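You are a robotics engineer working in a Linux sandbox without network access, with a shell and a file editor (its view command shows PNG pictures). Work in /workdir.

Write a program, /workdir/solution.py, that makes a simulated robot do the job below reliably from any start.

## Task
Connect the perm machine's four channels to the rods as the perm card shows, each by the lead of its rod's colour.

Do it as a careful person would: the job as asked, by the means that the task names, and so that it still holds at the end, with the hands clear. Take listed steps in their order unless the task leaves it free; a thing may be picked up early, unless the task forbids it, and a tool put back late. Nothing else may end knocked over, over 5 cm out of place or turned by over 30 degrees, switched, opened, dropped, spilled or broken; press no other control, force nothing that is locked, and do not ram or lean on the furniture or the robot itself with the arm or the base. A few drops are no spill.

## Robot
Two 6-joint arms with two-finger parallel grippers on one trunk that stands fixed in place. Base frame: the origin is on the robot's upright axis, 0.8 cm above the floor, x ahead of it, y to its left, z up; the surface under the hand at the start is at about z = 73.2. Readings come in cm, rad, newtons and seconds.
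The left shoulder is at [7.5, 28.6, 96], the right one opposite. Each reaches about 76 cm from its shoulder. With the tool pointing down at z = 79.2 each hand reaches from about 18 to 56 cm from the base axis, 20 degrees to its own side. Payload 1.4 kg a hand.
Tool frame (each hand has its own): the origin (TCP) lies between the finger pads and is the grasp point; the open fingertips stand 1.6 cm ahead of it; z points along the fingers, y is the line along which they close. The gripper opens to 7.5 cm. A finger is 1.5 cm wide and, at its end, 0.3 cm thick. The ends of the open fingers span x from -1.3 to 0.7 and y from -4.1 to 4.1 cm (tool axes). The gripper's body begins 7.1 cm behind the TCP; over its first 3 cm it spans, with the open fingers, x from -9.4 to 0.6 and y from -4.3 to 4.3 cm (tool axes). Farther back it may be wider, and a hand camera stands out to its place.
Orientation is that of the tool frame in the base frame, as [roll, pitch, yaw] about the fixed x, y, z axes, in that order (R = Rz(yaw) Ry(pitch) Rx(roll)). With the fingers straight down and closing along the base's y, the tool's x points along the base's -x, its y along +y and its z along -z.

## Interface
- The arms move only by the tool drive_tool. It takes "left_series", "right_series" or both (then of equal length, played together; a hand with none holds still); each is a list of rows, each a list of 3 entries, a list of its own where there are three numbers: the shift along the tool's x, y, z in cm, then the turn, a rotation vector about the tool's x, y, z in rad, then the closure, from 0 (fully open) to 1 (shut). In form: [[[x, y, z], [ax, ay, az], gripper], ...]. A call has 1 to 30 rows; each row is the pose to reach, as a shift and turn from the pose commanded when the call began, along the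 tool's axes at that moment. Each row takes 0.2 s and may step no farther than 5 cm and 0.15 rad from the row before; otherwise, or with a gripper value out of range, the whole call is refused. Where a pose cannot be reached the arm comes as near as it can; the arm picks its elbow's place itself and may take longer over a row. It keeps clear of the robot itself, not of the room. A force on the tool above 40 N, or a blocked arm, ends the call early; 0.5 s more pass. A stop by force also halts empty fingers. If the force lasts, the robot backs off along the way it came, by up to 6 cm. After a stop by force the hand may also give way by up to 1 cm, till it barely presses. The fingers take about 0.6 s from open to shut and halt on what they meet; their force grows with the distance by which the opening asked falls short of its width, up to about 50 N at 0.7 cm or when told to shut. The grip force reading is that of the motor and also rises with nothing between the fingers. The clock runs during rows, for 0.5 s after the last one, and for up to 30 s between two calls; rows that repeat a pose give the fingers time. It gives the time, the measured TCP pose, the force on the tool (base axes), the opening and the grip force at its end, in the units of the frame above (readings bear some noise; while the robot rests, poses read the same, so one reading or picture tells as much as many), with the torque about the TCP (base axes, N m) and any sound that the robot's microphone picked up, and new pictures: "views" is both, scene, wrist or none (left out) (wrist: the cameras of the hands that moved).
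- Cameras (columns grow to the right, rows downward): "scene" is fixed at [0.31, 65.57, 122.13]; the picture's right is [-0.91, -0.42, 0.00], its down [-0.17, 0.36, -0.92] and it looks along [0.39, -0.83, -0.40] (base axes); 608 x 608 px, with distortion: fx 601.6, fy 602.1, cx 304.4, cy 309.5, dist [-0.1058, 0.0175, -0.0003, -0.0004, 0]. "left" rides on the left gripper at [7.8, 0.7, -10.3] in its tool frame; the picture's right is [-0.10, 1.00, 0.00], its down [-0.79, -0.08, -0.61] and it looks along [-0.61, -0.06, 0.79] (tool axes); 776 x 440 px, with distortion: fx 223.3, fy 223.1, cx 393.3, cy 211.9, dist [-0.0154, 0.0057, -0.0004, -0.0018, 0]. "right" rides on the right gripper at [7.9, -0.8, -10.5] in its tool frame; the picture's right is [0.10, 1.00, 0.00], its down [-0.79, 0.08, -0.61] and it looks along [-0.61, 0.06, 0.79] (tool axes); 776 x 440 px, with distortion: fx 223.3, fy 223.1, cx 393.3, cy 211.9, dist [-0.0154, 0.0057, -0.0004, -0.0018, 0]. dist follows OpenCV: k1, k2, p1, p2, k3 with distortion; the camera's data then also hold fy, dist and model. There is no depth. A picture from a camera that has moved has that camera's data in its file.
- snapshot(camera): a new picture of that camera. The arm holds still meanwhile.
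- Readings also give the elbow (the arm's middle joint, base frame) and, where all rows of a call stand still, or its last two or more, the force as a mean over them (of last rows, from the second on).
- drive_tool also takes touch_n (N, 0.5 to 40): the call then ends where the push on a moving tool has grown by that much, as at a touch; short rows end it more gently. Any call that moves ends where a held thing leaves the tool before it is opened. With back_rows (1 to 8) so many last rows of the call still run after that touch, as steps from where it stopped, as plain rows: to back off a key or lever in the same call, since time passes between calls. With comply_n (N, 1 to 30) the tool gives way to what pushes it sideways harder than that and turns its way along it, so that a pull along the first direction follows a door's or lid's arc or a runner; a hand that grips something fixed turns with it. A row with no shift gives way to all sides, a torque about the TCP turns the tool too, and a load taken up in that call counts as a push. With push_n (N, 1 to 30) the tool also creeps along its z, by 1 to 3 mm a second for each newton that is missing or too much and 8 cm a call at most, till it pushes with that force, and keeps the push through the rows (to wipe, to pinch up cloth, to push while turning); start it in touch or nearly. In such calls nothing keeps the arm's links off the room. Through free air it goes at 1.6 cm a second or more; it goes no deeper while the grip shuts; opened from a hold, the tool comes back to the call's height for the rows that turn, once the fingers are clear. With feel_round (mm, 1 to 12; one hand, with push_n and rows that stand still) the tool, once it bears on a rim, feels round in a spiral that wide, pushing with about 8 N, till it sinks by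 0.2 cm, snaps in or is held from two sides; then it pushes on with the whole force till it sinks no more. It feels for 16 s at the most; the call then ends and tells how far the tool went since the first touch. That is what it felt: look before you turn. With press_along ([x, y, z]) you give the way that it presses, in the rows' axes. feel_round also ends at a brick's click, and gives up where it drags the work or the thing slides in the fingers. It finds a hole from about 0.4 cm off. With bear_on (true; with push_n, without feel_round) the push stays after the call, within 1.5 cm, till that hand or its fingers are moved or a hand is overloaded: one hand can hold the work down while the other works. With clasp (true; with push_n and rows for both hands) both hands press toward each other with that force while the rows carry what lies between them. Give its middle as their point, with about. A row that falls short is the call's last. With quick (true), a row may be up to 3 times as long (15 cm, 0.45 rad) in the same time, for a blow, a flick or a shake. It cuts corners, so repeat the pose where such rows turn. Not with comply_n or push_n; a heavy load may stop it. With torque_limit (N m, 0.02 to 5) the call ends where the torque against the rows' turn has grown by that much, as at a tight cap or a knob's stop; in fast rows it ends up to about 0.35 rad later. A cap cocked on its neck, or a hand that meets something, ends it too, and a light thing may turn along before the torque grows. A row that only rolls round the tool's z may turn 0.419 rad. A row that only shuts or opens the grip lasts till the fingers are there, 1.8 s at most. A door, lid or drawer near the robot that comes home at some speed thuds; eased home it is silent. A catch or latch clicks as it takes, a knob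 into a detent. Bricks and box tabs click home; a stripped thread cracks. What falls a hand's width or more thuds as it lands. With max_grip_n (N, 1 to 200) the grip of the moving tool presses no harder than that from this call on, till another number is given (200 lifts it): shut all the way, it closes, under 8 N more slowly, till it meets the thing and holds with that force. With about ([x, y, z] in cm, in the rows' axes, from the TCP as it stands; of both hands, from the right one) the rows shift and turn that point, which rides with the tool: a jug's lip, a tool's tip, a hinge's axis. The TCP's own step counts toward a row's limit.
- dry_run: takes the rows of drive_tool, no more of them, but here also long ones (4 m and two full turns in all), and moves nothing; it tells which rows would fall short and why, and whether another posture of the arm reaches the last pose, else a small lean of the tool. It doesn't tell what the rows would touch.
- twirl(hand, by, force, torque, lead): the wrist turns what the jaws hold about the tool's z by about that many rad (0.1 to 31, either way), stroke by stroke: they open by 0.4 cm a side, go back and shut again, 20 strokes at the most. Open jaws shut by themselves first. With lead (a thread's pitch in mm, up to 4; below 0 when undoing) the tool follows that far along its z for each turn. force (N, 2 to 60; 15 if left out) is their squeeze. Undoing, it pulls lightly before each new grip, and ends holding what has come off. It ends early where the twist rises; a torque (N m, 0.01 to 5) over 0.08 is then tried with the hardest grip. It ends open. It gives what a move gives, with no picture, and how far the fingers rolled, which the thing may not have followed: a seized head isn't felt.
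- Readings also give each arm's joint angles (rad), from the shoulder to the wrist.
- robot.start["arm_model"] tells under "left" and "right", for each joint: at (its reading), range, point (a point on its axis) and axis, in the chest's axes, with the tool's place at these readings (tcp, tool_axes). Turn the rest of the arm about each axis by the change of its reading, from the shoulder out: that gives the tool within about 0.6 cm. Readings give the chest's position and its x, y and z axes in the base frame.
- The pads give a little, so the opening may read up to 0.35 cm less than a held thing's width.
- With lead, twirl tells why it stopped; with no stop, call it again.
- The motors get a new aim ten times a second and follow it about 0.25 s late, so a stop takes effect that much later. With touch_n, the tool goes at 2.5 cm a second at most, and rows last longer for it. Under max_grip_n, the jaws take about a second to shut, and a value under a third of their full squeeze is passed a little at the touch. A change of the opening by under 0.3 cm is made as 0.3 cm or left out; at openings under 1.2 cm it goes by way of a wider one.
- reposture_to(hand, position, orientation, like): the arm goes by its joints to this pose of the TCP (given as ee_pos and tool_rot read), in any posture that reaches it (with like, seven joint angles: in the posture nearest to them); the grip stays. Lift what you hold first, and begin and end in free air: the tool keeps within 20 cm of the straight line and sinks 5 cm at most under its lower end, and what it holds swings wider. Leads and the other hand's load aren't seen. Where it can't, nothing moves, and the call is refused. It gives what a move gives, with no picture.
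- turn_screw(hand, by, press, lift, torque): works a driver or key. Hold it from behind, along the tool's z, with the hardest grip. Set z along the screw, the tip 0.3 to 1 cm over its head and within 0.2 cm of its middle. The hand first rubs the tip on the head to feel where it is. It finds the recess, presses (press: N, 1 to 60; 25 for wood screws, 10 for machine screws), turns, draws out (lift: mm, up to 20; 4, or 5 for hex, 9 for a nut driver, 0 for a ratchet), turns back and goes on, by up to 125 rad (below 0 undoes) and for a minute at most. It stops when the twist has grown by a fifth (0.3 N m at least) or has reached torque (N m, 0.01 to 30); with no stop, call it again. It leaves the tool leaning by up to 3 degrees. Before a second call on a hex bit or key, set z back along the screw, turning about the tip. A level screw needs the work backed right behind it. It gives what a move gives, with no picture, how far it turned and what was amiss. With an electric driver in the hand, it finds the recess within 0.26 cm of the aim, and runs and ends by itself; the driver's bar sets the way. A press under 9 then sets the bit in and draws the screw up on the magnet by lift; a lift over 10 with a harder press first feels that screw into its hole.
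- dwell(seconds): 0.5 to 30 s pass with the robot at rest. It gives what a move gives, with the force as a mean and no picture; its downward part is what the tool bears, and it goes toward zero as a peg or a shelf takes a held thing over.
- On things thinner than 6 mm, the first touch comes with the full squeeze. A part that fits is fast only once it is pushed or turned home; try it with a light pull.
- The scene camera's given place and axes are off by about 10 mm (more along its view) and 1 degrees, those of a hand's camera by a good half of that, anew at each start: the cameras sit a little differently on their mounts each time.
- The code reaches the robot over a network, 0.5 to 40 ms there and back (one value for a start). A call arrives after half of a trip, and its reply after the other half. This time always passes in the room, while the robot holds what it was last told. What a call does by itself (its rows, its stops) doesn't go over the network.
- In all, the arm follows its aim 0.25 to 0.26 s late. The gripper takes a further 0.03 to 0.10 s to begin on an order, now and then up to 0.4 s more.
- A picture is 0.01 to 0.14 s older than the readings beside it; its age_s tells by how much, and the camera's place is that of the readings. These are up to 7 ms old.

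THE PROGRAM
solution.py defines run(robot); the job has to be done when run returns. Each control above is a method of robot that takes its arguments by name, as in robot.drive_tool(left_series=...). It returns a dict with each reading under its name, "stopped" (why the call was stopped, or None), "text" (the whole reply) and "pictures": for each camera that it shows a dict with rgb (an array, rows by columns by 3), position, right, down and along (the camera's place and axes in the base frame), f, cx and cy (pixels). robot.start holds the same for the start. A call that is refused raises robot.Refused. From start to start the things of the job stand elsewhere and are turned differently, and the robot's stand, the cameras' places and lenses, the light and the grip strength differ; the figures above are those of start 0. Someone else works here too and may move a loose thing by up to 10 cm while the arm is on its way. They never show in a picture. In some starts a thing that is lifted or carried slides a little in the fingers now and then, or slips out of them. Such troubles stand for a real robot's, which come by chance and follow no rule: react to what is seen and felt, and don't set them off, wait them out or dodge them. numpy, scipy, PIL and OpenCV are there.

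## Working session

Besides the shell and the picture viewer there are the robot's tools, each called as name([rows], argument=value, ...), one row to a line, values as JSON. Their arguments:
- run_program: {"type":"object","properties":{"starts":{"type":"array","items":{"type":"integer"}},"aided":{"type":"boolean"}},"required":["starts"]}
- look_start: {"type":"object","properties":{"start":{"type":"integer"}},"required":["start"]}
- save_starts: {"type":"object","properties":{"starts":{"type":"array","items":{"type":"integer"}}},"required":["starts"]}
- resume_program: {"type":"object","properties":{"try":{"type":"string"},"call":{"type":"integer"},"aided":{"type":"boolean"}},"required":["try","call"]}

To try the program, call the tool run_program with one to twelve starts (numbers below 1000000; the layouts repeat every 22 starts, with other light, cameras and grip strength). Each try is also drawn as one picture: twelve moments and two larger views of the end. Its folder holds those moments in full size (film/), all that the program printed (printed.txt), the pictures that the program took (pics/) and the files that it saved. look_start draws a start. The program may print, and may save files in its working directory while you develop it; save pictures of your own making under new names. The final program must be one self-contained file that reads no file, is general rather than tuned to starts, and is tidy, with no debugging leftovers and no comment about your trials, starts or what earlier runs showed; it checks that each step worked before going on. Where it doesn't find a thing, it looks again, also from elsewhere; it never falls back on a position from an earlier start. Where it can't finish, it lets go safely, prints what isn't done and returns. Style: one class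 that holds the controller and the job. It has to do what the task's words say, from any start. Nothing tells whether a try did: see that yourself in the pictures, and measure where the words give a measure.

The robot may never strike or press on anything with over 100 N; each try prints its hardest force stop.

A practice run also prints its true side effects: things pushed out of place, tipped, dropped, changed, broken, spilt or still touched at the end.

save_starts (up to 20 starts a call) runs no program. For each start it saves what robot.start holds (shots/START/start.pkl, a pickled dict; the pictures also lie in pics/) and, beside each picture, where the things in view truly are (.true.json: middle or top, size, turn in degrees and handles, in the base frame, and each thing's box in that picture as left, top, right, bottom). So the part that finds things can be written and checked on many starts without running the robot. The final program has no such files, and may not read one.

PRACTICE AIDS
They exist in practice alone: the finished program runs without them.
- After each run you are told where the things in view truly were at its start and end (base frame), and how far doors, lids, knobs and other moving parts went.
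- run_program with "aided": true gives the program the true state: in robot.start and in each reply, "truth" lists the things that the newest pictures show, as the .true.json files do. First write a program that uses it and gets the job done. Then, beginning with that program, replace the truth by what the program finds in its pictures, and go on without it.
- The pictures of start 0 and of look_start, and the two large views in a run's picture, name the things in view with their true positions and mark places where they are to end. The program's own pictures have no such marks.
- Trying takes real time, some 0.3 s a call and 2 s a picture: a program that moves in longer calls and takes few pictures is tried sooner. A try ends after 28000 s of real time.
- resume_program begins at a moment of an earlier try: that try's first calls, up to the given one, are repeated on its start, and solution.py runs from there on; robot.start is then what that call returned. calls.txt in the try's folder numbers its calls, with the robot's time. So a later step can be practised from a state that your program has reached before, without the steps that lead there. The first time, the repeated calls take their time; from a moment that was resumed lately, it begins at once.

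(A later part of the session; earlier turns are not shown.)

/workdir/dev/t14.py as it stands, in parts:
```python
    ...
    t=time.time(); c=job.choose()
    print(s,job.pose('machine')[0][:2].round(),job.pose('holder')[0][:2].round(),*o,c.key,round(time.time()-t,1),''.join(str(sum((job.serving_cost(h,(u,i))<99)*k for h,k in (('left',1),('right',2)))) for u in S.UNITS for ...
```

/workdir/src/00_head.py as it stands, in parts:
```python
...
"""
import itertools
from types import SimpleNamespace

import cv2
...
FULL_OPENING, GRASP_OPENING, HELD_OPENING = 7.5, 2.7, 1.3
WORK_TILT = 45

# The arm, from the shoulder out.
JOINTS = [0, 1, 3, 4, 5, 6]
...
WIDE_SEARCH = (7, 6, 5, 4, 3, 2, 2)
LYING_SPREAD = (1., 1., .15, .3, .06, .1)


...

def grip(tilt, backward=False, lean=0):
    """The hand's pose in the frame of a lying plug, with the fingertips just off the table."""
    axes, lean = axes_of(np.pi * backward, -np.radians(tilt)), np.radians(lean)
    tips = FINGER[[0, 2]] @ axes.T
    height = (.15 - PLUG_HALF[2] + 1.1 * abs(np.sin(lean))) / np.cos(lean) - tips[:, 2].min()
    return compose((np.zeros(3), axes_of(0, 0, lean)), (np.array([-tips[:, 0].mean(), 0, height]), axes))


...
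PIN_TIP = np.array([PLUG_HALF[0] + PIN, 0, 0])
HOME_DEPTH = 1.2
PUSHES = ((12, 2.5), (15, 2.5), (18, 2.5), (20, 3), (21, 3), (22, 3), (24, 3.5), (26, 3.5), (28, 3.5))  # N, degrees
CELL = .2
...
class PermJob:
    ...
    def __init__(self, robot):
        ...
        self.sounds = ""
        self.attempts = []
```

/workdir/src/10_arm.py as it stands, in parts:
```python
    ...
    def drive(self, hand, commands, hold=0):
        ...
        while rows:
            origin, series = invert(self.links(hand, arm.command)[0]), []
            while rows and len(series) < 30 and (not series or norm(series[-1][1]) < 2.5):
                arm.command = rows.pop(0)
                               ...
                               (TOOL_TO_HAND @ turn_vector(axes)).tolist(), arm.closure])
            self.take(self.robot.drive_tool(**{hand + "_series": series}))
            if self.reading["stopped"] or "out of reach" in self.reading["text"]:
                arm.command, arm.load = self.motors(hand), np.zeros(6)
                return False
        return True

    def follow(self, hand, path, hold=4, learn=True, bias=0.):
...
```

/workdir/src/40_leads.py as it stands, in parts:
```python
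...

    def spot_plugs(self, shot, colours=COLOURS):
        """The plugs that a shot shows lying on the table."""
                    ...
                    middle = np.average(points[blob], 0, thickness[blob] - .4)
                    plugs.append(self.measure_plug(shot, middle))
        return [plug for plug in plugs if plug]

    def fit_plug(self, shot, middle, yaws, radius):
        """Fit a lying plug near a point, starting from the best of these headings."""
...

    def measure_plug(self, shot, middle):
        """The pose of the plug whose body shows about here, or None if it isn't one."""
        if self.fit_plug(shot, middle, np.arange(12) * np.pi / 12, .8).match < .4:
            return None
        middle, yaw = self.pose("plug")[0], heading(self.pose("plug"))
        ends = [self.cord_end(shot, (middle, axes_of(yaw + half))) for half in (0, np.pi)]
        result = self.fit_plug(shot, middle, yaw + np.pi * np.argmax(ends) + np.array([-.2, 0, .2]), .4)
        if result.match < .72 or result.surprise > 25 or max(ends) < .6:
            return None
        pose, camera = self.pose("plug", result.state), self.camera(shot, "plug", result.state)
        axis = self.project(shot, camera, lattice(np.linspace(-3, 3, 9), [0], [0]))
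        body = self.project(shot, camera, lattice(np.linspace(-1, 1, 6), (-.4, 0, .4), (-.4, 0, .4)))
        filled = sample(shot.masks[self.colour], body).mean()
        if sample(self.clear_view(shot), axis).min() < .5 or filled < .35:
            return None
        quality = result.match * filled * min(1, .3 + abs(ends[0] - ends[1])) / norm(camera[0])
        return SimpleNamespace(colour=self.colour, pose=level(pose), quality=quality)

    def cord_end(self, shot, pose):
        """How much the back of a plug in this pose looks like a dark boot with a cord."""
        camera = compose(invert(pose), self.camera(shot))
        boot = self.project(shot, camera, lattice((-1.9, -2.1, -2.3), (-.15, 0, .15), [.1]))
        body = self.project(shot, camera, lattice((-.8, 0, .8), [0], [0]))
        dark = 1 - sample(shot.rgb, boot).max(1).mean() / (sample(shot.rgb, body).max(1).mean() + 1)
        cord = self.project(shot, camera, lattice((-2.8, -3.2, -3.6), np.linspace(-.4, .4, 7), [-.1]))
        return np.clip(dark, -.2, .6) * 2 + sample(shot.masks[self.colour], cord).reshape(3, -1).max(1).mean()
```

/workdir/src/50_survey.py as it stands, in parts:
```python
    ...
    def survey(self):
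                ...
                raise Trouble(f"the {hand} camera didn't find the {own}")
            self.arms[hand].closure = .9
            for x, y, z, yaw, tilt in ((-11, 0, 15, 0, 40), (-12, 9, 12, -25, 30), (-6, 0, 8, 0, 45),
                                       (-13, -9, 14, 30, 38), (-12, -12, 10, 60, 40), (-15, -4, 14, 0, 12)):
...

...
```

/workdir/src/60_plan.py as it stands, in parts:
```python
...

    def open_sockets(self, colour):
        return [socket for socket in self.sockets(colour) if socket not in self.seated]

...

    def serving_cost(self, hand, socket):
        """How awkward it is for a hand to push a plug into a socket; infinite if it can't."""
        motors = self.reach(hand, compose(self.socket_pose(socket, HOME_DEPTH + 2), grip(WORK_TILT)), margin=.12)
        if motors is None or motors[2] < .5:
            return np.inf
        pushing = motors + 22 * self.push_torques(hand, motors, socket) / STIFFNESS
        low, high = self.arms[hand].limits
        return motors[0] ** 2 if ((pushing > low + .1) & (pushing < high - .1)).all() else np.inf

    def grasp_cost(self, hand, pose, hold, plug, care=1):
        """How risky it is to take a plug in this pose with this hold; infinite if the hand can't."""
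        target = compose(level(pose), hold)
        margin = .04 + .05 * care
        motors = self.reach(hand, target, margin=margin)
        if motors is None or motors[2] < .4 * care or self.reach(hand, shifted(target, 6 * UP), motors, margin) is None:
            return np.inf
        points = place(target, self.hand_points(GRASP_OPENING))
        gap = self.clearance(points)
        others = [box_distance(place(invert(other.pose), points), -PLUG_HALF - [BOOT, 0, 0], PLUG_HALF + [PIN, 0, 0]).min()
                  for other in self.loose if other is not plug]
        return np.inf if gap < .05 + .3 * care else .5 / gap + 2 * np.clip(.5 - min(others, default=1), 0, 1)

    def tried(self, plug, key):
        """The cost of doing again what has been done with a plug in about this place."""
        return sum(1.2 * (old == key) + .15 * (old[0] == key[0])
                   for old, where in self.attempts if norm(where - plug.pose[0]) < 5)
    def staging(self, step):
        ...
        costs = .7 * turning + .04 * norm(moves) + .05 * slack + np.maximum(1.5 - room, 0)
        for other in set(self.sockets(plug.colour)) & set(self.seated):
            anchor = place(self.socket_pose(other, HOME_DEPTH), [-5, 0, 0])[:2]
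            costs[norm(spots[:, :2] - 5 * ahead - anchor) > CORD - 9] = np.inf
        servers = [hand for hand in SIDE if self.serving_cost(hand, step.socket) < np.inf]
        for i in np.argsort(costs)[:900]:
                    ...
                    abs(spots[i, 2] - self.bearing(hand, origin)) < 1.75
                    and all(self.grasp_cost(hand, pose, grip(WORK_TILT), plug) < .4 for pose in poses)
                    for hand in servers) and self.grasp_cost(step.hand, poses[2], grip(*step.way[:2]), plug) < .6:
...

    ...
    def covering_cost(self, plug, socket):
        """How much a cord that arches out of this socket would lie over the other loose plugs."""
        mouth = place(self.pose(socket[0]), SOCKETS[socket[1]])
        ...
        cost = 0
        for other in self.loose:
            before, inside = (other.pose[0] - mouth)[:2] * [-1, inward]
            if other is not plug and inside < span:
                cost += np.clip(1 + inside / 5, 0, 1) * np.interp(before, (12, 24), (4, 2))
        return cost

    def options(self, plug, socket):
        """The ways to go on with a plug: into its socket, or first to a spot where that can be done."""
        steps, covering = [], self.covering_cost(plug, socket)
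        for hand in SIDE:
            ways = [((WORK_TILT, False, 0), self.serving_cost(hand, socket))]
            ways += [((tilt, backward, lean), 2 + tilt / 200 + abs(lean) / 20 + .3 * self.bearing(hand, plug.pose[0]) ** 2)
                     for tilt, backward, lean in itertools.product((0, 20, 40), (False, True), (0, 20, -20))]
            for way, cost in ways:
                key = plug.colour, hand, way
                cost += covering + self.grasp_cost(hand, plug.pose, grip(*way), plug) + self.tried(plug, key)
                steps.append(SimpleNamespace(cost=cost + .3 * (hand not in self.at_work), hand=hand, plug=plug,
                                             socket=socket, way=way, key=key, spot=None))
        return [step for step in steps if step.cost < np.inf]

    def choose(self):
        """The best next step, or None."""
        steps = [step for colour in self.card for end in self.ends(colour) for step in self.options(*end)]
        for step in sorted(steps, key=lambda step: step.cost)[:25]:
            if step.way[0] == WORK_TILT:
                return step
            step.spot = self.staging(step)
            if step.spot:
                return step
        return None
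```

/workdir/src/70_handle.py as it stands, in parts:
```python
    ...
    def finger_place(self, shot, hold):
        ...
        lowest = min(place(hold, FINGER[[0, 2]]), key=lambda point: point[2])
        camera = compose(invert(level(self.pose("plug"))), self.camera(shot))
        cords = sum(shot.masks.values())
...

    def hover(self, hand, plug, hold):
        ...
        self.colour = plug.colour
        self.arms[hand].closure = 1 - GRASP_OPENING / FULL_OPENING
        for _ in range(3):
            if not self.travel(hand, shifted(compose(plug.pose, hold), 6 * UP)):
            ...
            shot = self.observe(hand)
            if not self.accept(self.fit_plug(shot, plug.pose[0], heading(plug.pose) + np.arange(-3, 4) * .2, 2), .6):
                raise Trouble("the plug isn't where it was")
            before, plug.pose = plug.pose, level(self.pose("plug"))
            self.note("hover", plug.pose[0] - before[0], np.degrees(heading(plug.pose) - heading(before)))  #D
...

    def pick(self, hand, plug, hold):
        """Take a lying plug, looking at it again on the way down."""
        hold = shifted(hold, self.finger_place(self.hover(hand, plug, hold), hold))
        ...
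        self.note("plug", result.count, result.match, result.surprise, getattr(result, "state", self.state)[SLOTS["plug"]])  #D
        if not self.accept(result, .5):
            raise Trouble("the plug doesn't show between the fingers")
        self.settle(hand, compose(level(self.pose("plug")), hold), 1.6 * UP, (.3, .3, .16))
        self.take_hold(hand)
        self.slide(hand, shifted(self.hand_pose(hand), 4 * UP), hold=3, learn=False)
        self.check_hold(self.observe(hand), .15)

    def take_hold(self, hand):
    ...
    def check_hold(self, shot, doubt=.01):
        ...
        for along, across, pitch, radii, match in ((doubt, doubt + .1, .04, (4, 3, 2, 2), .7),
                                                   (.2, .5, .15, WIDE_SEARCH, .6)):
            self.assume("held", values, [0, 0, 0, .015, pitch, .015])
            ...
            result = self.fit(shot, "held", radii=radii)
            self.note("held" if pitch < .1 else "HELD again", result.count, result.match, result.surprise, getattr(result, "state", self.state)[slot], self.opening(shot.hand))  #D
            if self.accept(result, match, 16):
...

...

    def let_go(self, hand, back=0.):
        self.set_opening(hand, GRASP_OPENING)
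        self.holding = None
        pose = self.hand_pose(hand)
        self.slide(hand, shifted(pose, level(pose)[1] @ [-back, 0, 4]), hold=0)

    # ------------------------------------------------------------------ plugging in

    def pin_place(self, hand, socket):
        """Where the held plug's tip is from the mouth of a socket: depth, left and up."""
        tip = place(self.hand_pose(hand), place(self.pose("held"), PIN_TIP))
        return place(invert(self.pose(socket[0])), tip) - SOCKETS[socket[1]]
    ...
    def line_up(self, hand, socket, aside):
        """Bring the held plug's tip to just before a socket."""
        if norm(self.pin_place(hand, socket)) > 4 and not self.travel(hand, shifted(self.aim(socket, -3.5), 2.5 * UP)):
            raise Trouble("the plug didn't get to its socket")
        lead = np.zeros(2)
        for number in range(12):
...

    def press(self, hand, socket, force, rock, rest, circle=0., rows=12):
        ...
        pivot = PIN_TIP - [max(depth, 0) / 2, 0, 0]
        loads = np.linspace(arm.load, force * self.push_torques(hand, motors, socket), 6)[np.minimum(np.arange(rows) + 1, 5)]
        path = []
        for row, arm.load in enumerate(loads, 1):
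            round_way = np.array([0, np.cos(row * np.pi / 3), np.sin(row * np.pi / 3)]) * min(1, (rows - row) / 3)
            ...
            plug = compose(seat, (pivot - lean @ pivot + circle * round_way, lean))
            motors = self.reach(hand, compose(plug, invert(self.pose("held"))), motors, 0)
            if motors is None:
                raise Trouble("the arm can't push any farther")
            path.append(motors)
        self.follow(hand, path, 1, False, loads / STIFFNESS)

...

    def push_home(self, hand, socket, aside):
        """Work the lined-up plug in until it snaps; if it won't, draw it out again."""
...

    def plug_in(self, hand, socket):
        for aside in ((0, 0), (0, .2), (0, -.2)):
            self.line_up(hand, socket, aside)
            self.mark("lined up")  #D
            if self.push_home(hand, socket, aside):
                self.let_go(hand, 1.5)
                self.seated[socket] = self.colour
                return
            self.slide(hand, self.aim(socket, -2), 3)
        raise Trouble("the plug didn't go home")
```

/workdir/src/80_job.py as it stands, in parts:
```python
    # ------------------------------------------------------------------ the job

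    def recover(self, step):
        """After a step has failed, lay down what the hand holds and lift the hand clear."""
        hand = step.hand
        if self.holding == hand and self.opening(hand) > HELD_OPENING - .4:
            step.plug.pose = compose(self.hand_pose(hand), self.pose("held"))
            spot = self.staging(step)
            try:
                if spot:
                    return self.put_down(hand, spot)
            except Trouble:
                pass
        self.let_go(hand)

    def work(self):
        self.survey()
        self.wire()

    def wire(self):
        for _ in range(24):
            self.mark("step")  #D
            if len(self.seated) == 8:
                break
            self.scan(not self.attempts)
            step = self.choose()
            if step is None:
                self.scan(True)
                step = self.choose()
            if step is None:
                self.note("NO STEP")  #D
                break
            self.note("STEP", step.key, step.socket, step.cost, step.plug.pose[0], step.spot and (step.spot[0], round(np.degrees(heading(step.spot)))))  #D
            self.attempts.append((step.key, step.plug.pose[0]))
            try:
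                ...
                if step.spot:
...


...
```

View /workdir/v/a.png

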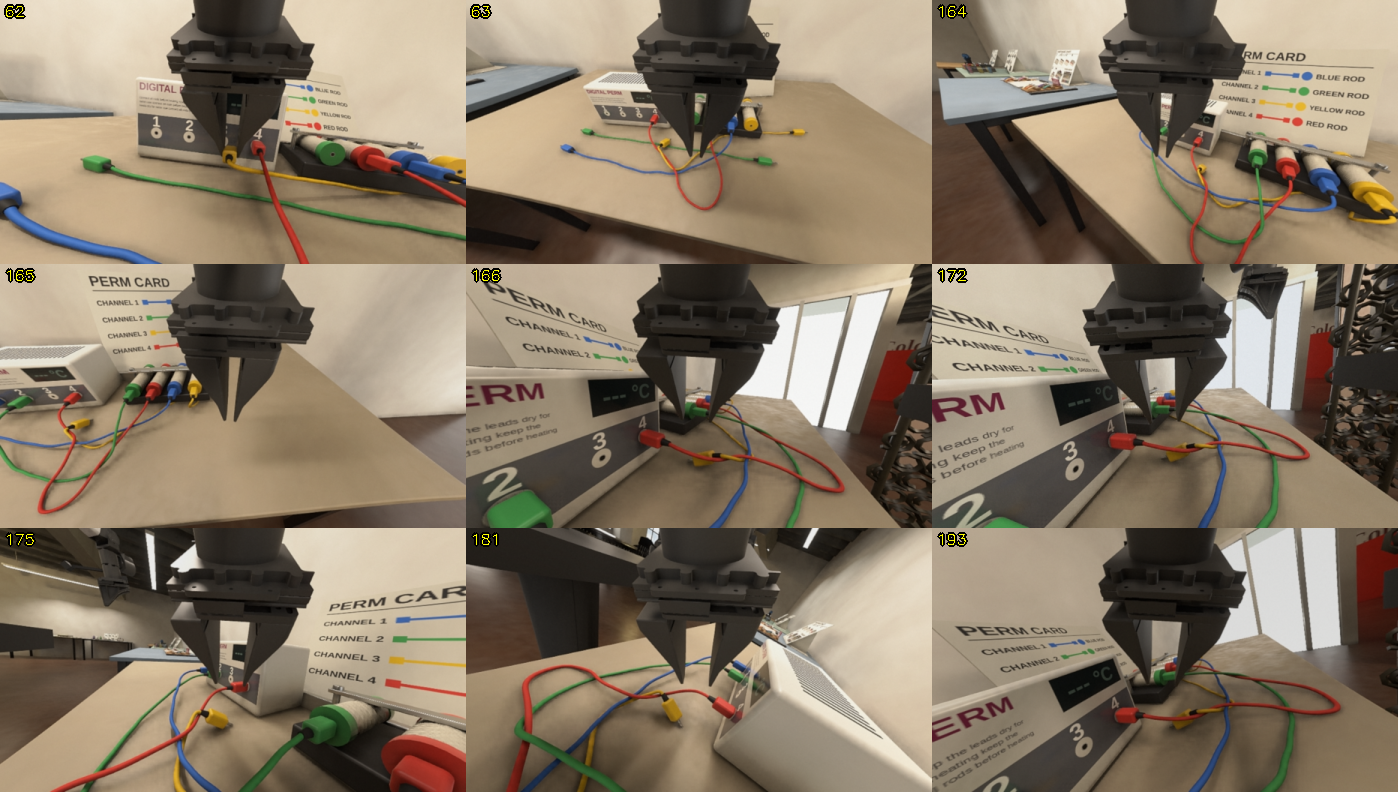

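```bash
cd /workdir; cp -r src src_v2; cd dev; cat > e4.py <<'E'
from ed import *
# ---- head
rep('''def grip(tilt, backward=False, lean=0):
    """The hand's pose in the frame of a lying plug, with the fingertips just off the table."""
    axes, lean = axes_of(np.pi * backward, -np.radians(tilt)), np.radians(lean)
    tips = FINGER[[0, 2]] @ axes.T
    height = (.15 - PLUG_HALF[2] + 1.1 * abs(np.sin(lean))) / np.cos(lean) - tips[:, 2].min()
    return compose((np.zeros(3), axes_of(0, 0, lean)), (np.array([-tips[:, 0].mean(), 0, height]), axes))
''','''def unrolled(pose):
    """A plug's pose without its roll, and without its pitch unless that is marked."""
    pitch = -np.arcsin(pose[1][2, 0])
    return pose[0], axes_of(heading(pose), pitch * (abs(pitch) > .12))


def grip(tilt, backward=False, lean=0, skew=0):
    """The hand's pose in the frame of a lying plug, with the fingertips just off the table."""
    tilt, lean, skew = np.radians([tilt, lean, skew])
    axes = axes_of(np.pi * backward, -tilt)
    tips = FINGER[[0, 2]] @ axes.T
    height = (.15 - PLUG_HALF[2] + 1.1 * abs(np.sin(lean))) / np.cos(lean) - tips[:, 2].min()
    return compose((np.zeros(3), axes_of(skew, 0, lean)), (np.array([-tips[:, 0].mean(), 0, height]), axes))


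def gape(hold):
    """The opening that the fingers need for a hold."""
    return GRASP_OPENING + 2.4 * abs(hold[1][0, 1])
''')
rep('''LYING_SPREAD = (1., 1., .15, .3, .06, .1)
''','''LYING_SPREAD, RAISED_SPREAD = (1., 1., .15, .3, .06, .1), (.6, .6, .3, .3, .2, .3)
''')
rep('''WORK_TILT = 45
''','''WORK_TILT = 45
DIRECT = (WORK_TILT, False, 0, 0)
''')
# ---- arm
rep('''            origin, series = invert(self.links(hand, arm.command)[0]), []
''','''            sent, origin, series = arm.command, invert(self.links(hand, arm.command)[0]), []
''')
rep('''            self.take(self.robot.drive_tool(**{hand + "_series": series}))
''','''            try:
                self.take(self.robot.drive_tool(**{hand + "_series": series}))
            except self.robot.Refused:
                arm.command = sent
                return False
''')
# ---- leads
method('spot_plugs','''
    def thickness(self, shot, points):
        """How deep, in cm, points lie in a patch of the current colour; below 0 where they don't show."""
        camera = self.camera(shot)
        pixels = self.project(shot, camera, points)
        depth = (points - camera[0]) @ camera[1][:, 2]
        bridge = cv2.getStructuringElement(cv2.MORPH_ELLIPSE, (9, 9))
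        mask = cv2.morphologyEx(np.uint8(shot.masks[self.colour]), cv2.MORPH_CLOSE, bridge)
        inside = np.maximum(sample(cv2.distanceTransform(mask, cv2.DIST_L2, 5), pixels) - .4, 0)
        steep = (camera[0] - points)[..., 2] > .25 * norm(camera[0] - points)
        shown = (sample(self.clear_view(shot, units=True), pixels) > .5) & steep & (depth > 0)
        return np.where(shown, inside * depth / shot.focal[0], -1)

    def spot_plugs(self, shot, colours):
        """The patches in a shot that may be plugs; those that aren't plainly lying ones have no quality."""
        points = TABLE_GRID + (self.state[TABLE] + PLUG_HALF[2]) * UP
        plugs = []
        for self.colour in colours:
            thickness = self.thickness(shot, points)
            labels, count = ndimage.label(thickness > .42)
            for label in range(1, min(count, 15) + 1):
                blob = labels == label
                if .5 < thickness[blob].max() < 1.9:
                    pose, quality = self.measure_plug(shot, np.average(points[blob], 0, thickness[blob] - .4))
                    plugs.append(SimpleNamespace(colour=self.colour, pose=pose, quality=quality, shot=shot))
        return plugs
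''')
method('fit_plug','''
    def fit_plug(self, shot, pose, turns, radius):
        """Fit a plug near a pose, starting from the best of these turns about the upright."""
        raised = pose[0][2] > self.state[TABLE] + PLUG_HALF[2] + .4
        spread = RAISED_SPREAD if raised else LYING_SPREAD
        guesses, near = [], np.arange(-radius, radius + .01, .2)
        for axes in (axes_of(yaw) @ pose[1] for yaw in turns):
            self.assume_pose("plug", (pose[0], axes), spread)
            shift, score = self.best_shift(shot, "plug", lattice(near, near, [0]) @ axes, 2)
            guesses.append((score, (pose[0] + axes @ shift, axes)))
        self.assume_pose("plug", max(guesses, key=lambda guess: guess[0])[1], spread)
        return self.fit(shot, "plug", radii=(3, 3, 2, 2))
''')
method('measure_plug','''
    def measure_plug(self, shot, middle):
        """The pose of a lying plug whose body shows about here, and how well it shows."""
        nothing = (middle, np.eye(3)), 0.
        if self.fit_plug(shot, nothing[0], np.arange(12) * np.pi / 12, .8).match < .4:
            return nothing
        middle, axes = self.pose("plug")
        ends = [self.cord_end(shot, (middle, axes @ axes_of(half))) for half in (0, np.pi)]
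        result = self.fit_plug(shot, (middle, axes), np.pi * np.argmax(ends) + np.array([-.2, 0, .2]), .4)
        if result.match < .72 or result.surprise > 25 or max(ends) < .6:
            return nothing
        camera = self.camera(shot, "plug", result.state)
        axis = self.project(shot, camera, lattice(np.linspace(-3, 3, 9), [0], [0]))
        filled = self.filled(shot, camera)
        if sample(self.clear_view(shot), axis).min() < .5 or filled < .35:
            return nothing
        quality = result.match * filled * min(1, .3 + abs(ends[0] - ends[1])) / norm(camera[0])
        return level(self.pose("plug", result.state)), quality

    def filled(self, shot, camera):
        """How much of a plug's body has its colour, for a camera in the plug's frame."""
        body = lattice(np.linspace(-1, 1, 6), (-.4, 0, .4), (-.4, 0, .4))
        return sample(shot.masks[self.colour], self.project(shot, camera, body)).mean()
''')
rep('''reshape(3, -1).max(1).mean()

''','''reshape(3, -1).max(1).mean()

    def cross_check(self, plug, shots):
        """Follow the line of sight to a plug in the other shots: it may be none, or hang over a cord."""
        self.colour = plug.colour
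        sight = self.camera(plug.shot)[0] - plug.pose[0]
        line = plug.pose[0] + np.arange(0, 6, .15)[:, None] * sight / sight[2]
        thickness = np.array([self.thickness(shot, line) for shot in shots])
        votes = np.where(thickness < 0, 0, np.minimum(thickness, .8) - .25).sum(0)
        best = votes.argmax()
        witnesses = [shot for shot, row in zip(shots, thickness) if row[best] > .3]
        if plug.quality and votes[0] > max(0, votes[best] - .12 * len(witnesses)):
            return
        plug.quality = 0.
        known = any(old.colour == plug.colour and norm(old.pose[0] - line[best]) < 2 for old in self.loose)
        if len(witnesses) > 1 and votes[best] > .5 and not known:
            witnesses.sort(key=lambda shot: norm(self.camera(shot)[0] - line[best]))
            plug.pose, plug.quality = self.measure_raised_plug(witnesses[:4], line[best])
            self.note("NOTE raised", plug.colour, plug.pose[0], np.degrees(Rotation.from_matrix(plug.pose[1]).as_euler("ZYX")), plug.quality * 100, len(witnesses))  #D

    def measure_raised_plug(self, shots, middle):
        """The pose of a plug in any attitude whose body several shots show here, and how well it shows."""
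        def score(axes):
            self.assume_pose("plug", (middle, axes), RAISED_SPREAD)
            return sum(self.best_shift(shot, "plug", lattice(*[(-.3, 0, .3)] * 3), 2)[1]
                       + .2 * self.cord_end(shot, (middle, axes)) for shot in shots)

        attitudes = lattice(np.arange(16) * np.pi / 8, (-.4, 0, .4, .8, 1.2))
        self.assume_pose("plug", (middle, max((axes_of(*angles) for angles in attitudes), key=score)), RAISED_SPREAD)
        saved, matches = (self.state.copy(), self.covariance.copy()), []
        for shot in shots * 2:
            self.loosen("plug", [.1, .1, .1, .03, .03, .03])
            result = self.fit(shot, "plug", radii=(4, 3, 2))
            matches.append(result.match * self.accept(result, .45))
        pose, match = unrolled(self.pose("plug")), np.sort(matches[len(shots):])[-2]
        self.state, self.covariance = saved
        return pose, match / 100 * (match > .6)

''')
# ---- survey
rep('''            self.arms[hand].closure = .9
            for x, y, z, yaw, tilt in ((-11''','''            self.arms[hand].closure = 1 - GRASP_OPENING / FULL_OPENING
            for x, y, z, yaw, tilt in ((-11''')
method('scan','''
    def scan(self, least, most):
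        """Look over the table from `least` to `most` places, until the loose plugs are found."""
        first = min(self.at_work, default="left")
        other = "left" if first == "right" else "right"
        frame = self.bench() * [.5, 1, 1] + [9, 0, 0], np.eye(3)
        views = [(first, 0, 8, 15, 0, 8), (first, 0, -6, 13, -25, 22), (first, 11, 4, 15, -15, 12),
                 (first, 0, 26, 14, 15, 10), (first, 14, 33, 16, -25, 15), (other, 0, 20, 14, 0, 8),
                 (other, 14, 33, 16, -25, 15), (other, 6, 2, 14, -30, 15)]
        wanted = [colour for colour in COLOURS if self.open_sockets(colour)]
        shots, sightings, covered = [], [], np.zeros(TABLE_GRID.shape[:2], bool)
        self.loose = []
        for number, (hand, x, y, z, yaw, tilt) in enumerate(views[:most], 1):
            shot = self.view(hand, frame, x, y * SIDE[hand], z, yaw * SIDE[hand], tilt)
            if shot:
                shots.append(shot)
                sightings += self.spot_plugs(shot, wanted)
                pixels = self.project(shot, self.camera(shot), TABLE_GRID + (self.state[TABLE] + .3) * UP)
                covered |= sample(sum(shot.masks.values()) * self.clear_view(shot, units=True), pixels) > .4
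            if number >= least:
                self.gather(sightings, shots)
                if all(len(self.ends(colour)) == len(self.open_sockets(colour)) for colour in wanted):
                    break
        self.cords = cv2.distanceTransform(np.uint8(~covered), cv2.DIST_L2, 5) * CELL
        self.note("scan", len(shots), " ".join(f"{p.colour[0]}({p.pose[0][0]:.1f},{p.pose[0][1]:.1f},{np.degrees(heading(p.pose)):.0f})" for p in self.loose), shot and shot.units)  #D

    def gather(self, sightings, shots):
        """List the loose plugs, each by its best sighting."""
        self.loose = []
        for sighting in sorted(sightings, key=lambda plug: -plug.quality):
            plug = SimpleNamespace(**vars(sighting))
            if len(shots) > 2:
                self.cross_check(plug, shots)
            del plug.shot
            if plug.quality and all(old.colour != plug.colour or norm(old.pose[0] - plug.pose[0]) > 3
                                    for old in self.loose):
                self.loose.append(plug)
''')
rep('''/ CELL)

''','''/ CELL)

    def before_units(self, points):
        """How far points lie before the front of the nearer unit."""
        machine, holder = (place(invert(self.pose(unit)), points) for unit in UNITS)
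        return -np.where(norm(machine) < norm(holder), machine[..., 0], holder[..., 0])

    def plug_depth(self, shot, socket):
        """How deep the pin of the right plug is in a socket; None if a shot doesn't show it there."""
        self.colour = self.colour_of(socket)
        seat, spread = self.socket_pose(socket, HOME_DEPTH), [.4, .1, .05, .03, .03, .2]
        self.assume_pose("plug", seat, spread)
        shift = self.best_shift(shot, "plug", lattice(np.arange(-1.1, .45, .1), [0], [0]), 2)[0]
        self.assume_pose("plug", shifted(seat, seat[1] @ shift), spread)
        result = self.fit(shot, "plug", radii=(3, 2, 2))
        filled = self.filled(shot, self.camera(shot, "plug"))
        self.note("depth", socket, result.count, result.match, filled, shift[0], place(invert(seat), self.pose("plug", getattr(result, "state", None))[0]))  #D
        if result.match < .45 or filled < .4:
            return None
        return HOME_DEPTH + place(invert(seat), self.pose("plug", result.state)[0])[0]

    def inspect(self):
        """See where the units stand, which sockets hold their plugs, and how deep."""
        for own, unit in zip(SIDE, UNITS):
            sockets, depths, looks = [(unit, index) for index in range(4)], {}, 0
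            first = min(self.at_work, default=own)
            for hand, *view in ((first, -2, 0, 15, -15 * SIDE[first] * (first != own), 30), (own, -2, 3, 15, 0, 30),
                                (own, -4, -6, 15, 25, 25), (own, -5, 6, 15, -25, 25), (own, -15, -4, 14, 0, 25)):
                shot = self.view(hand, level(self.pose(unit)), *view)
                if shot and self.refind_unit(shot, unit):
                    looks += 1
                    found = {socket: self.plug_depth(shot, socket) for socket in sockets if socket not in depths}
                    depths.update({socket: depth for socket, depth in found.items() if depth is not None})
                    if all(socket in depths for socket in sockets if socket in self.seated):
                        break
            for socket in sockets * (looks > 1):
                self.seated.pop(socket, None)
            self.seated.update(depths)

''')
# ---- plan
rep('''    def open_sockets(self, colour):''','''    def colour_of(self, socket):
        return (self.card if socket[0] == "machine" else self.rods)[socket[1]]

    def open_sockets(self, colour):''')
method('serving_cost','''
    def serving_cost(self, hand, socket):
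        """How awkward it is for a hand to push a plug into a socket that may yield; infinite if it can't."""
        motors = self.reach(hand, compose(self.socket_pose(socket, HOME_DEPTH + 3), grip(*DIRECT)), margin=.12)
        if motors is None or motors[2] < .55:
            return np.inf
        pushing = motors + 22 * self.push_torques(hand, motors, socket) / STIFFNESS
        low, high = self.arms[hand].limits
        if (pushing < low + .1).any() or (pushing > high - .1).any():
            return np.inf
        return motors[0] ** 2 + 3 * max(0, .9 - motors[2])
''')
method('grasp_cost','''
    def grasp_cost(self, hand, pose, hold, plug, care=1):
        """How risky it is to take a plug in this pose with this hold; infinite if the hand can't."""
        target, margin = compose(pose, hold), .04 + .05 * care
        points = place(target, self.hand_points(gape(hold)))
        gap = self.clearance(points)
        if gap < .05 + .3 * care or place(target, HOUSING)[:, 2].min() < self.state[TABLE] + .3:
            return np.inf
        motors = self.reach(hand, target, margin=margin)
        if motors is None or motors[2] < .4 * care or self.reach(hand, shifted(target, 6 * UP), motors, margin) is None:
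            return np.inf
        box = -PLUG_HALF - [BOOT, 0, 0], PLUG_HALF + [PIN, 0, 0]
        others = [box_distance(place(invert(other.pose), points), *box).min()
                  for other in self.loose if other is not plug]
        return .5 / gap + 2 * np.clip(.5 - min(others, default=1), 0, 1)
''')
rep('''        for other in set(self.sockets(plug.colour)) & set(self.seated):
            anchor = place(self.socket_pose(other, HOME_DEPTH), [-5, 0, 0])[:2]
            costs[norm(spots[:, :2] - 5 * ahead - anchor) > CORD - 9] = np.inf
''','''        costs += .2 * np.maximum(8 - self.before_units(spots * [1, 1, 0] + self.state[TABLE] * UP), 0)
        for socket in self.seated:
            arch = place(self.socket_pose(socket, HOME_DEPTH), lattice((-3, -6, -9), [0], [0]))[:, :2]
            costs += .5 * np.maximum(6 - norm((spots[:, :2] - 2 * ahead)[:, None] - arch).min(1), 0)
            if self.colour_of(socket) == plug.colour:
                costs[norm(spots[:, :2] - 5 * ahead - arch[1]) > CORD - 10] = np.inf
''')
rep('grip(WORK_TILT), plug) < .4','grip(*DIRECT), plug) < .4')
rep('''        for other in self.loose:
            before, inside = (other.pose[0] - mouth)[:2] * [-1, inward]
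            if other is not plug and inside < span:
                cost += np.clip(1 + inside / 5, 0, 1) * np.interp(before, (12, 24), (4, 2))
''','''        for other, (behind, weights) in itertools.product(self.loose, ((0, (4, 2)), (11, (1.2, 0)))):
            before, inside = (place(other.pose, [-behind, 0, 0]) - mouth)[:2] * [-1, inward]
            if other is not plug and inside < span:
                cost += np.clip(1 + inside / 5, 0, 1) * np.interp(before, (12, 24 - .7 * behind), weights)
''')
rep('would lie over the other loose plugs.','would be in the way to the other loose plugs.')
method('options','''
    def options(self, plug, socket):
        """The best ways to go on with a plug: into its socket, or first to a spot where that can be done.

        A plug that lies behind the units' fronts is brought forward first, as a unit may stand on its cord.
        """
        covering = self.covering_cost(plug, socket)
        detour = -4 if self.before_units(plug.pose[0]) < .5 else 2 + covering
        ways = [(covering + self.serving_cost(hand, socket), hand, DIRECT) for hand in SIDE]
        for hand, *way in itertools.product(SIDE, (0, 20, 35), (False, True), (0, 20, -20), (0, 30, -30)):
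            awkward = np.abs(way) @ [.005, 0, .05, .05] + .3 * self.bearing(hand, plug.pose[0]) ** 2
            ways.append((detour + awkward, hand, tuple(way)))
        steps = [SimpleNamespace(cost=cost + self.tried(plug, hand, way) + .3 * (hand not in self.at_work),
                                 hand=hand, plug=plug, socket=socket, way=way, spot=None)
                 for cost, hand, way in ways]
        feasible = []
        for step in sorted(steps, key=lambda step: (step.way != DIRECT, step.cost)):
            step.cost += self.grasp_cost(step.hand, plug.pose, grip(*step.way), plug)
            feasible += [step] * bool(step.cost < np.inf)
            if len(feasible) == 8:
                break
        return feasible
''')
method('tried','''
    def tried(self, plug, hand, way):
        """The cost of doing again what has been done with a plug in about this place."""
        return sum(.15 + 1.2 * ((old.hand, old.way) == (hand, way)) for old, where in self.attempts
                   if old.plug.colour == plug.colour and norm(where - plug.pose[0]) < 4)
''')
rep('if step.way[0] == WORK_TILT:','if step.way == DIRECT:')
rep('''            if step.spot:
                return step
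        return None
''','''            if step.spot:
                return step
        return None

    def doubtful(self):
        """The sockets whose plugs may not be home: those that stand out or, if a snap is wanting, all."""
        wanting = len(self.seated) > self.sounds.count("snap") - self.sounds.count("pop")
        return [socket for socket, depth in self.seated.items() if wanting or depth < SHALLOW]

    def choose_push(self):
        """A step that pushes the likeliest of those plugs once more, or None."""
        steps = []
        for socket, hand in itertools.product(self.doubtful(), SIDE):
            depth = self.seated[socket]
            plug = SimpleNamespace(colour=self.colour_of(socket), pose=level(self.socket_pose(socket, depth)))
            cost = 5 * depth + self.serving_cost(hand, socket) + self.tried(plug, hand, DIRECT)
            if cost < np.inf and self.pushed.count(socket) < (3 if depth < SHALLOW else 1):
                steps.append(SimpleNamespace(cost=cost, hand=hand, plug=plug, socket=socket, way=DIRECT, spot=None))
        return min(steps, key=lambda step: step.cost, default=None)
''')
rep('HOME_DEPTH = 1.2\n','HOME_DEPTH, SHALLOW = 1.2, .7\n')
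rep('''        self.attempts = []
''','''        self.attempts = []
        self.pushed = []
''')
# ---- handle
rep('''        camera = compose(invert(level(self.pose("plug"))), self.camera(shot))''','''        camera = compose(invert(unrolled(self.pose("plug"))), self.camera(shot))''')
rep('''        self.arms[hand].closure = 1 - GRASP_OPENING / FULL_OPENING
        for _ in range(3):''','''        self.arms[hand].closure = 1 - gape(hold) / FULL_OPENING
        for _ in range(3):''')
rep('self.fit_plug(shot, plug.pose[0], heading(plug.pose) + np.arange(-3, 4) * .2, 2)','self.fit_plug(shot, plug.pose, np.arange(-3, 4) * .2, 2)')
rep('before, plug.pose = plug.pose, level(self.pose("plug"))','before, plug.pose = plug.pose, unrolled(self.pose("plug"))')
rep('''        """Take a lying plug, looking at it again on the way down."""''','''        """Take hold of a plug, looking at it again on the way down."""''')
rep('''        if not self.accept(result, .5):
            raise Trouble("the plug doesn't show between the fingers")
        self.settle(hand, compose(level(self.pose("plug")), hold), 1.6 * UP, (.3, .3, .16))
        self.take_hold(hand)
        self.slide(hand, shifted(self.hand_pose(hand), 4 * UP), hold=3, learn=False)
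        self.check_hold(self.observe(hand), .15)
''','''        if result.count and not self.accept(result, .5):
            raise Trouble("the plug doesn't show between the fingers")
        self.settle(hand, compose(unrolled(self.pose("plug")), hold), 1.6 * UP, (.3, .3, .16))
        self.take_hold(hand)
''')
rep('''(.2, .5, .15, WIDE_SEARCH, .6)):''','''(.2, .5, .15 if shot.backdrop else .06, WIDE_SEARCH, .6)):''')
rep('"held" if pitch < .1 else','"held" if pitch < .05 else')
method('put_down','''
    def carry(self, hand, pose):
        """Take the held plug somewhere; if its cord holds it back, haul in slack by going beyond."""
        arrived = self.travel(hand, pose)
        for beyond in (3, 5, 7):
            short = np.clip(pose[0] - self.hand_pose(hand)[0], [-9, -9, 0], [0, 9, 9])
            if arrived and norm(short[:2]) > 1.2:
                self.note("NOTE haul", short, self.reading[hand + "_force"])  #D
                self.slide(hand, shifted(pose, beyond * short / norm(short)), learn=False)
                arrived = self.slide(hand, pose, learn=False)
        if not arrived:
            raise Trouble("the plug didn't get to its place")

    def put_down(self, hand, spot):
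        """Lay the held plug on the table and lift the hand off it."""
        target = compose(spot, invert(self.pose("held")))
        lowest = place(target, self.hand_points(HELD_OPENING))[:, 2].min() - self.state[TABLE]
        target = shifted(target, max(.05, .15 - lowest) * UP)
        self.carry(hand, shifted(target, 2 * UP))
        self.slide(hand, target, 3.5)
        self.let_go(hand)
''')
method('let_go','''
    def let_go(self, hand, back=0.):
        """Open the fingers and lift them off; toward the robot if the arm can't go straight up."""
        self.set_opening(hand, max(GRASP_OPENING, min(self.opening(hand) + .8, 5)))
        self.holding = None
        pose = self.hand_pose(hand)
        inward = -axes_of(self.bearing(hand, pose[0]))[:, 0]
        for shift in (level(pose)[1] @ [-back, 0, 4], 2 * inward + 4 * UP, 4 * inward + 3 * UP):
            if self.slide(hand, shifted(pose, shift), hold=0):
                return
''')
rep('''        if norm(self.pin_place(hand, socket)) > 4 and not self.travel(hand, shifted(self.aim(socket, -3.5), 2.5 * UP)):
            raise Trouble("the plug didn't get to its socket")
''','''        if norm(self.pin_place(hand, socket)) > 4:
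            self.carry(hand, shifted(self.aim(socket, -3.5), 2.5 * UP))
''')
rep('''            motors = self.reach(hand, compose(plug, invert(self.pose("held"))), motors, 0)
            if motors is None:
                raise Trouble("the arm can't push any farther")
            path.append(motors)
''','''            reached = self.reach(hand, compose(plug, invert(self.pose("held"))), motors, 0)
            motors = motors if reached is None else reached
            path.append(motors)
''')
rep('''        loads = np.linspace(arm.load, force * self.push_torques(hand, motors, socket), 6)[np.minimum(np.arange(rows) + 1, 5)]
        path = []
''','''        ramp = np.minimum(np.arange(1, rows + 1) / 5, 1)[:, None]
        loads, path = arm.load + ramp * (force * self.push_torques(hand, motors, socket) - arm.load), []
''')
method('push_home','''
    def shove(self, hand, socket, force, rock, rest):
        """Press, then measure the pin's depth."""
        before = self.hand_pose(hand)
        self.note("press", force)  #D
        self.press(hand, socket, force, rock, rest)
        return self.gauge(hand, socket, before)

    def enter(self, hand, socket, aside, rest):
        """Feel the lined-up pin into its socket; True if it has gone in."""
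        self.slide(hand, self.aim(socket, .35, aside), 1.5, 1, False)
        first = self.shove(hand, socket, 3, 1, rest)
        for circle in (.15, .3):
            self.press(hand, socket, 4, 1.5, rest, circle)
            if self.shove(hand, socket, 8, 2, rest) > min(first + .18, .55):
                return True
        return False

    def push_home(self, hand, socket, aside=None):
        """Work a plug in until it snaps. One that was lined up, with `aside`, is drawn out if it won't."""
        unit, arm, earlier = socket[0], self.arms[hand], len(self.sounds)
        rest, standing = self.socket_pose(socket, HOME_DEPTH), self.state[SLOTS[unit]].copy()
        try:
            depth = 0.
            for force, rock in PUSHES if aside is None or self.enter(hand, socket, aside, rest) else ():
                depth = self.shove(hand, socket, force, rock, rest)
                if self.sounds.rfind("snap", earlier) > self.sounds.rfind("pop", earlier):
                    self.press(hand, socket, min(force, 14), 1, rest, rows=6)
                    self.press(hand, socket, 0, 0, rest, rows=6)
                    return True
                if depth < .25:
                    break
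            self.press(hand, socket, 0, 0, rest, rows=6)
            for force in (3, 5, 7, 9, 11):
                if aside and depth > .3 and norm(self.socket_pose(socket, HOME_DEPTH)[0] - rest[0]) < 2.5:
                    depth = self.shove(hand, socket, -force, 2, rest)
            if depth > .3:
                raise Trouble("the plug sticks in its socket without a snap")
            return False
        finally:
            if arm.load.any():
                arm.load = np.zeros(6)
                self.drive(hand, np.linspace(arm.command, self.motors(hand), 5)[1:])
            standing[[0, 1, 3]] = self.state[SLOTS[unit]][[0, 1, 3]]
            self.assume(unit, standing, [.6, .6, .08, .04, .012, .01])
''')
method('plug_in','''
    def plug_in(self, hand, socket):
        for aside in ((0, 0), (0, .2), (0, -.2)):
            self.line_up(hand, socket, aside)
            self.mark("lined up")  #D
            if self.push_home(hand, socket, aside):
                return
            self.slide(hand, self.aim(socket, -2), 3)
        raise Trouble("the plug didn't go home")
''')
open('/workdir/src/80_job.py','w').write('''    # ------------------------------------------------------------------ the job

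    def perform(self, step):
        """Take a step's plug and lay it on its spot, plug it in, or push it home where it sticks."""
        hand, socket = step.hand, step.socket
        self.note("STEP", (step.plug.colour, hand, step.way), socket, step.cost, step.plug.pose[0], step.spot and (step.spot[0], round(np.degrees(heading(step.spot)))))  #D
        self.attempts.append((step, step.plug.pose[0]))
        if socket in self.seated:
            self.note("NOTE push again", self.seated[socket])  #D
            del self.seated[socket]
            self.pushed.append(socket)
            self.pick(hand, step.plug, grip(*DIRECT))
            if not self.push_home(hand, socket):
                raise Trouble("the plug has left its socket")
        else:
            self.pick(hand, step.plug, grip(*step.way))
            self.slide(hand, shifted(self.hand_pose(hand), 4 * UP), hold=3, learn=False)
            self.check_hold(self.observe(hand), .15)
            if step.spot:
                return self.put_down(hand, step.spot)
            self.plug_in(hand, socket)
        self.let_go(hand, 1.5)
        self.seated[socket] = HOME_DEPTH

    def recover(self, step):
        """After a step has failed, leave its plug in the socket or on the table and lift the hand clear."""
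        hand = step.hand
        if self.holding == hand and self.opening(hand) > HELD_OPENING - .4:
            tip = self.pin_place(hand, step.socket)
            if .3 < tip[0] < 3 and norm(tip[1:]) < 1:
                self.seated[step.socket] = tip[0]
            else:
                step.plug.pose = compose(self.hand_pose(hand), self.pose("held"))
                below = np.array([*step.plug.pose[0][:2], self.state[TABLE] + PLUG_HALF[2]])
                for spot in filter(None, (self.staging(step), (below, level(step.plug.pose)[1]))):
                    with suppress(Trouble):
                        return self.put_down(hand, spot)
        self.let_go(hand)

    def next_step(self, troubled):
        """Look round, the more closely after trouble, and choose what to do; None if there is nothing."""
        if troubled or len(self.seated) == 8 or self.choose_push():
            self.inspect()
        step = self.choose_push()
        for least, most in ((4, 8) if troubled else (1, 2 if self.attempts else 8), (3, 8), (8, 8)):
            if step is None and len(self.seated) < 8:
                self.scan(least, most)
                step = self.choose()
        return step

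    def wire(self):
        troubled = False
        for _ in range(30):
            self.mark("step")  #D
            step = self.next_step(troubled)
            if step is None and (troubled or len(self.seated) == 8):
                return
            troubled = step is None
            try:
                if step:
                    self.perform(step)
            except Trouble as trouble:
                self.note("TROUBLE", trouble)  #D
                print(f"The {step.plug.colour} lead: {trouble}.")
                self.recover(step)
                troubled = True

    def report(self):
        if not self.card:
            print("Not done: no lead is connected.")
            return
        wanting = [socket for colour in self.card for socket in self.open_sockets(colour)]
        for socket in wanting:
            print(f"Not done: the {self.colour_of(socket)} lead isn't plugged into the {socket[0]}.")
        if self.doubtful():
            print("Not sure: a plug may not be quite home.")
        elif not wanting:
            print("Done: the four channels are connected to the rods as the card shows.")
        print("seated", len(self.seated), "steps", len(self.attempts), self.sounds.replace("snap", "s"), np.array(list(self.seated.values())))  #D

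    def work(self):
        try:
            self.survey()
            self.wire()
        except Trouble as trouble:
            print(f"Stopped: {trouble}.")
        self.finish()

    def finish(self):
        for hand in sorted(self.at_work):
            with suppress(Trouble):
                self.park(hand)
        self.report()


def run(robot):
    PermJob(robot).work()
''')
rep('import itertools\n','import itertools\nfrom contextlib import suppress\n')
E
python e4.py && python mk.py dev && python t14.py | cut -c1-220 2>&1 | tail -5
```

```text
1580 linesTraceback (most recent call last):
  File "/workdir/dev/t14.py", line 31, in <module>
    print(s,job.pose('machine')[0][:2].round(),job.pose('holder')[0][:2].round(),*o,c.key,round(time.time()-t,1),''.join(str(sum((job.serving_cost(h,(u,i))<99)*k for h,k in (('left',1),('right',2)))) for u in S.UNITS for i in range(4)))
                                                                                    ^^^^^
AttributeError: 'types.SimpleNamespace' object has no attribute 'key'
```

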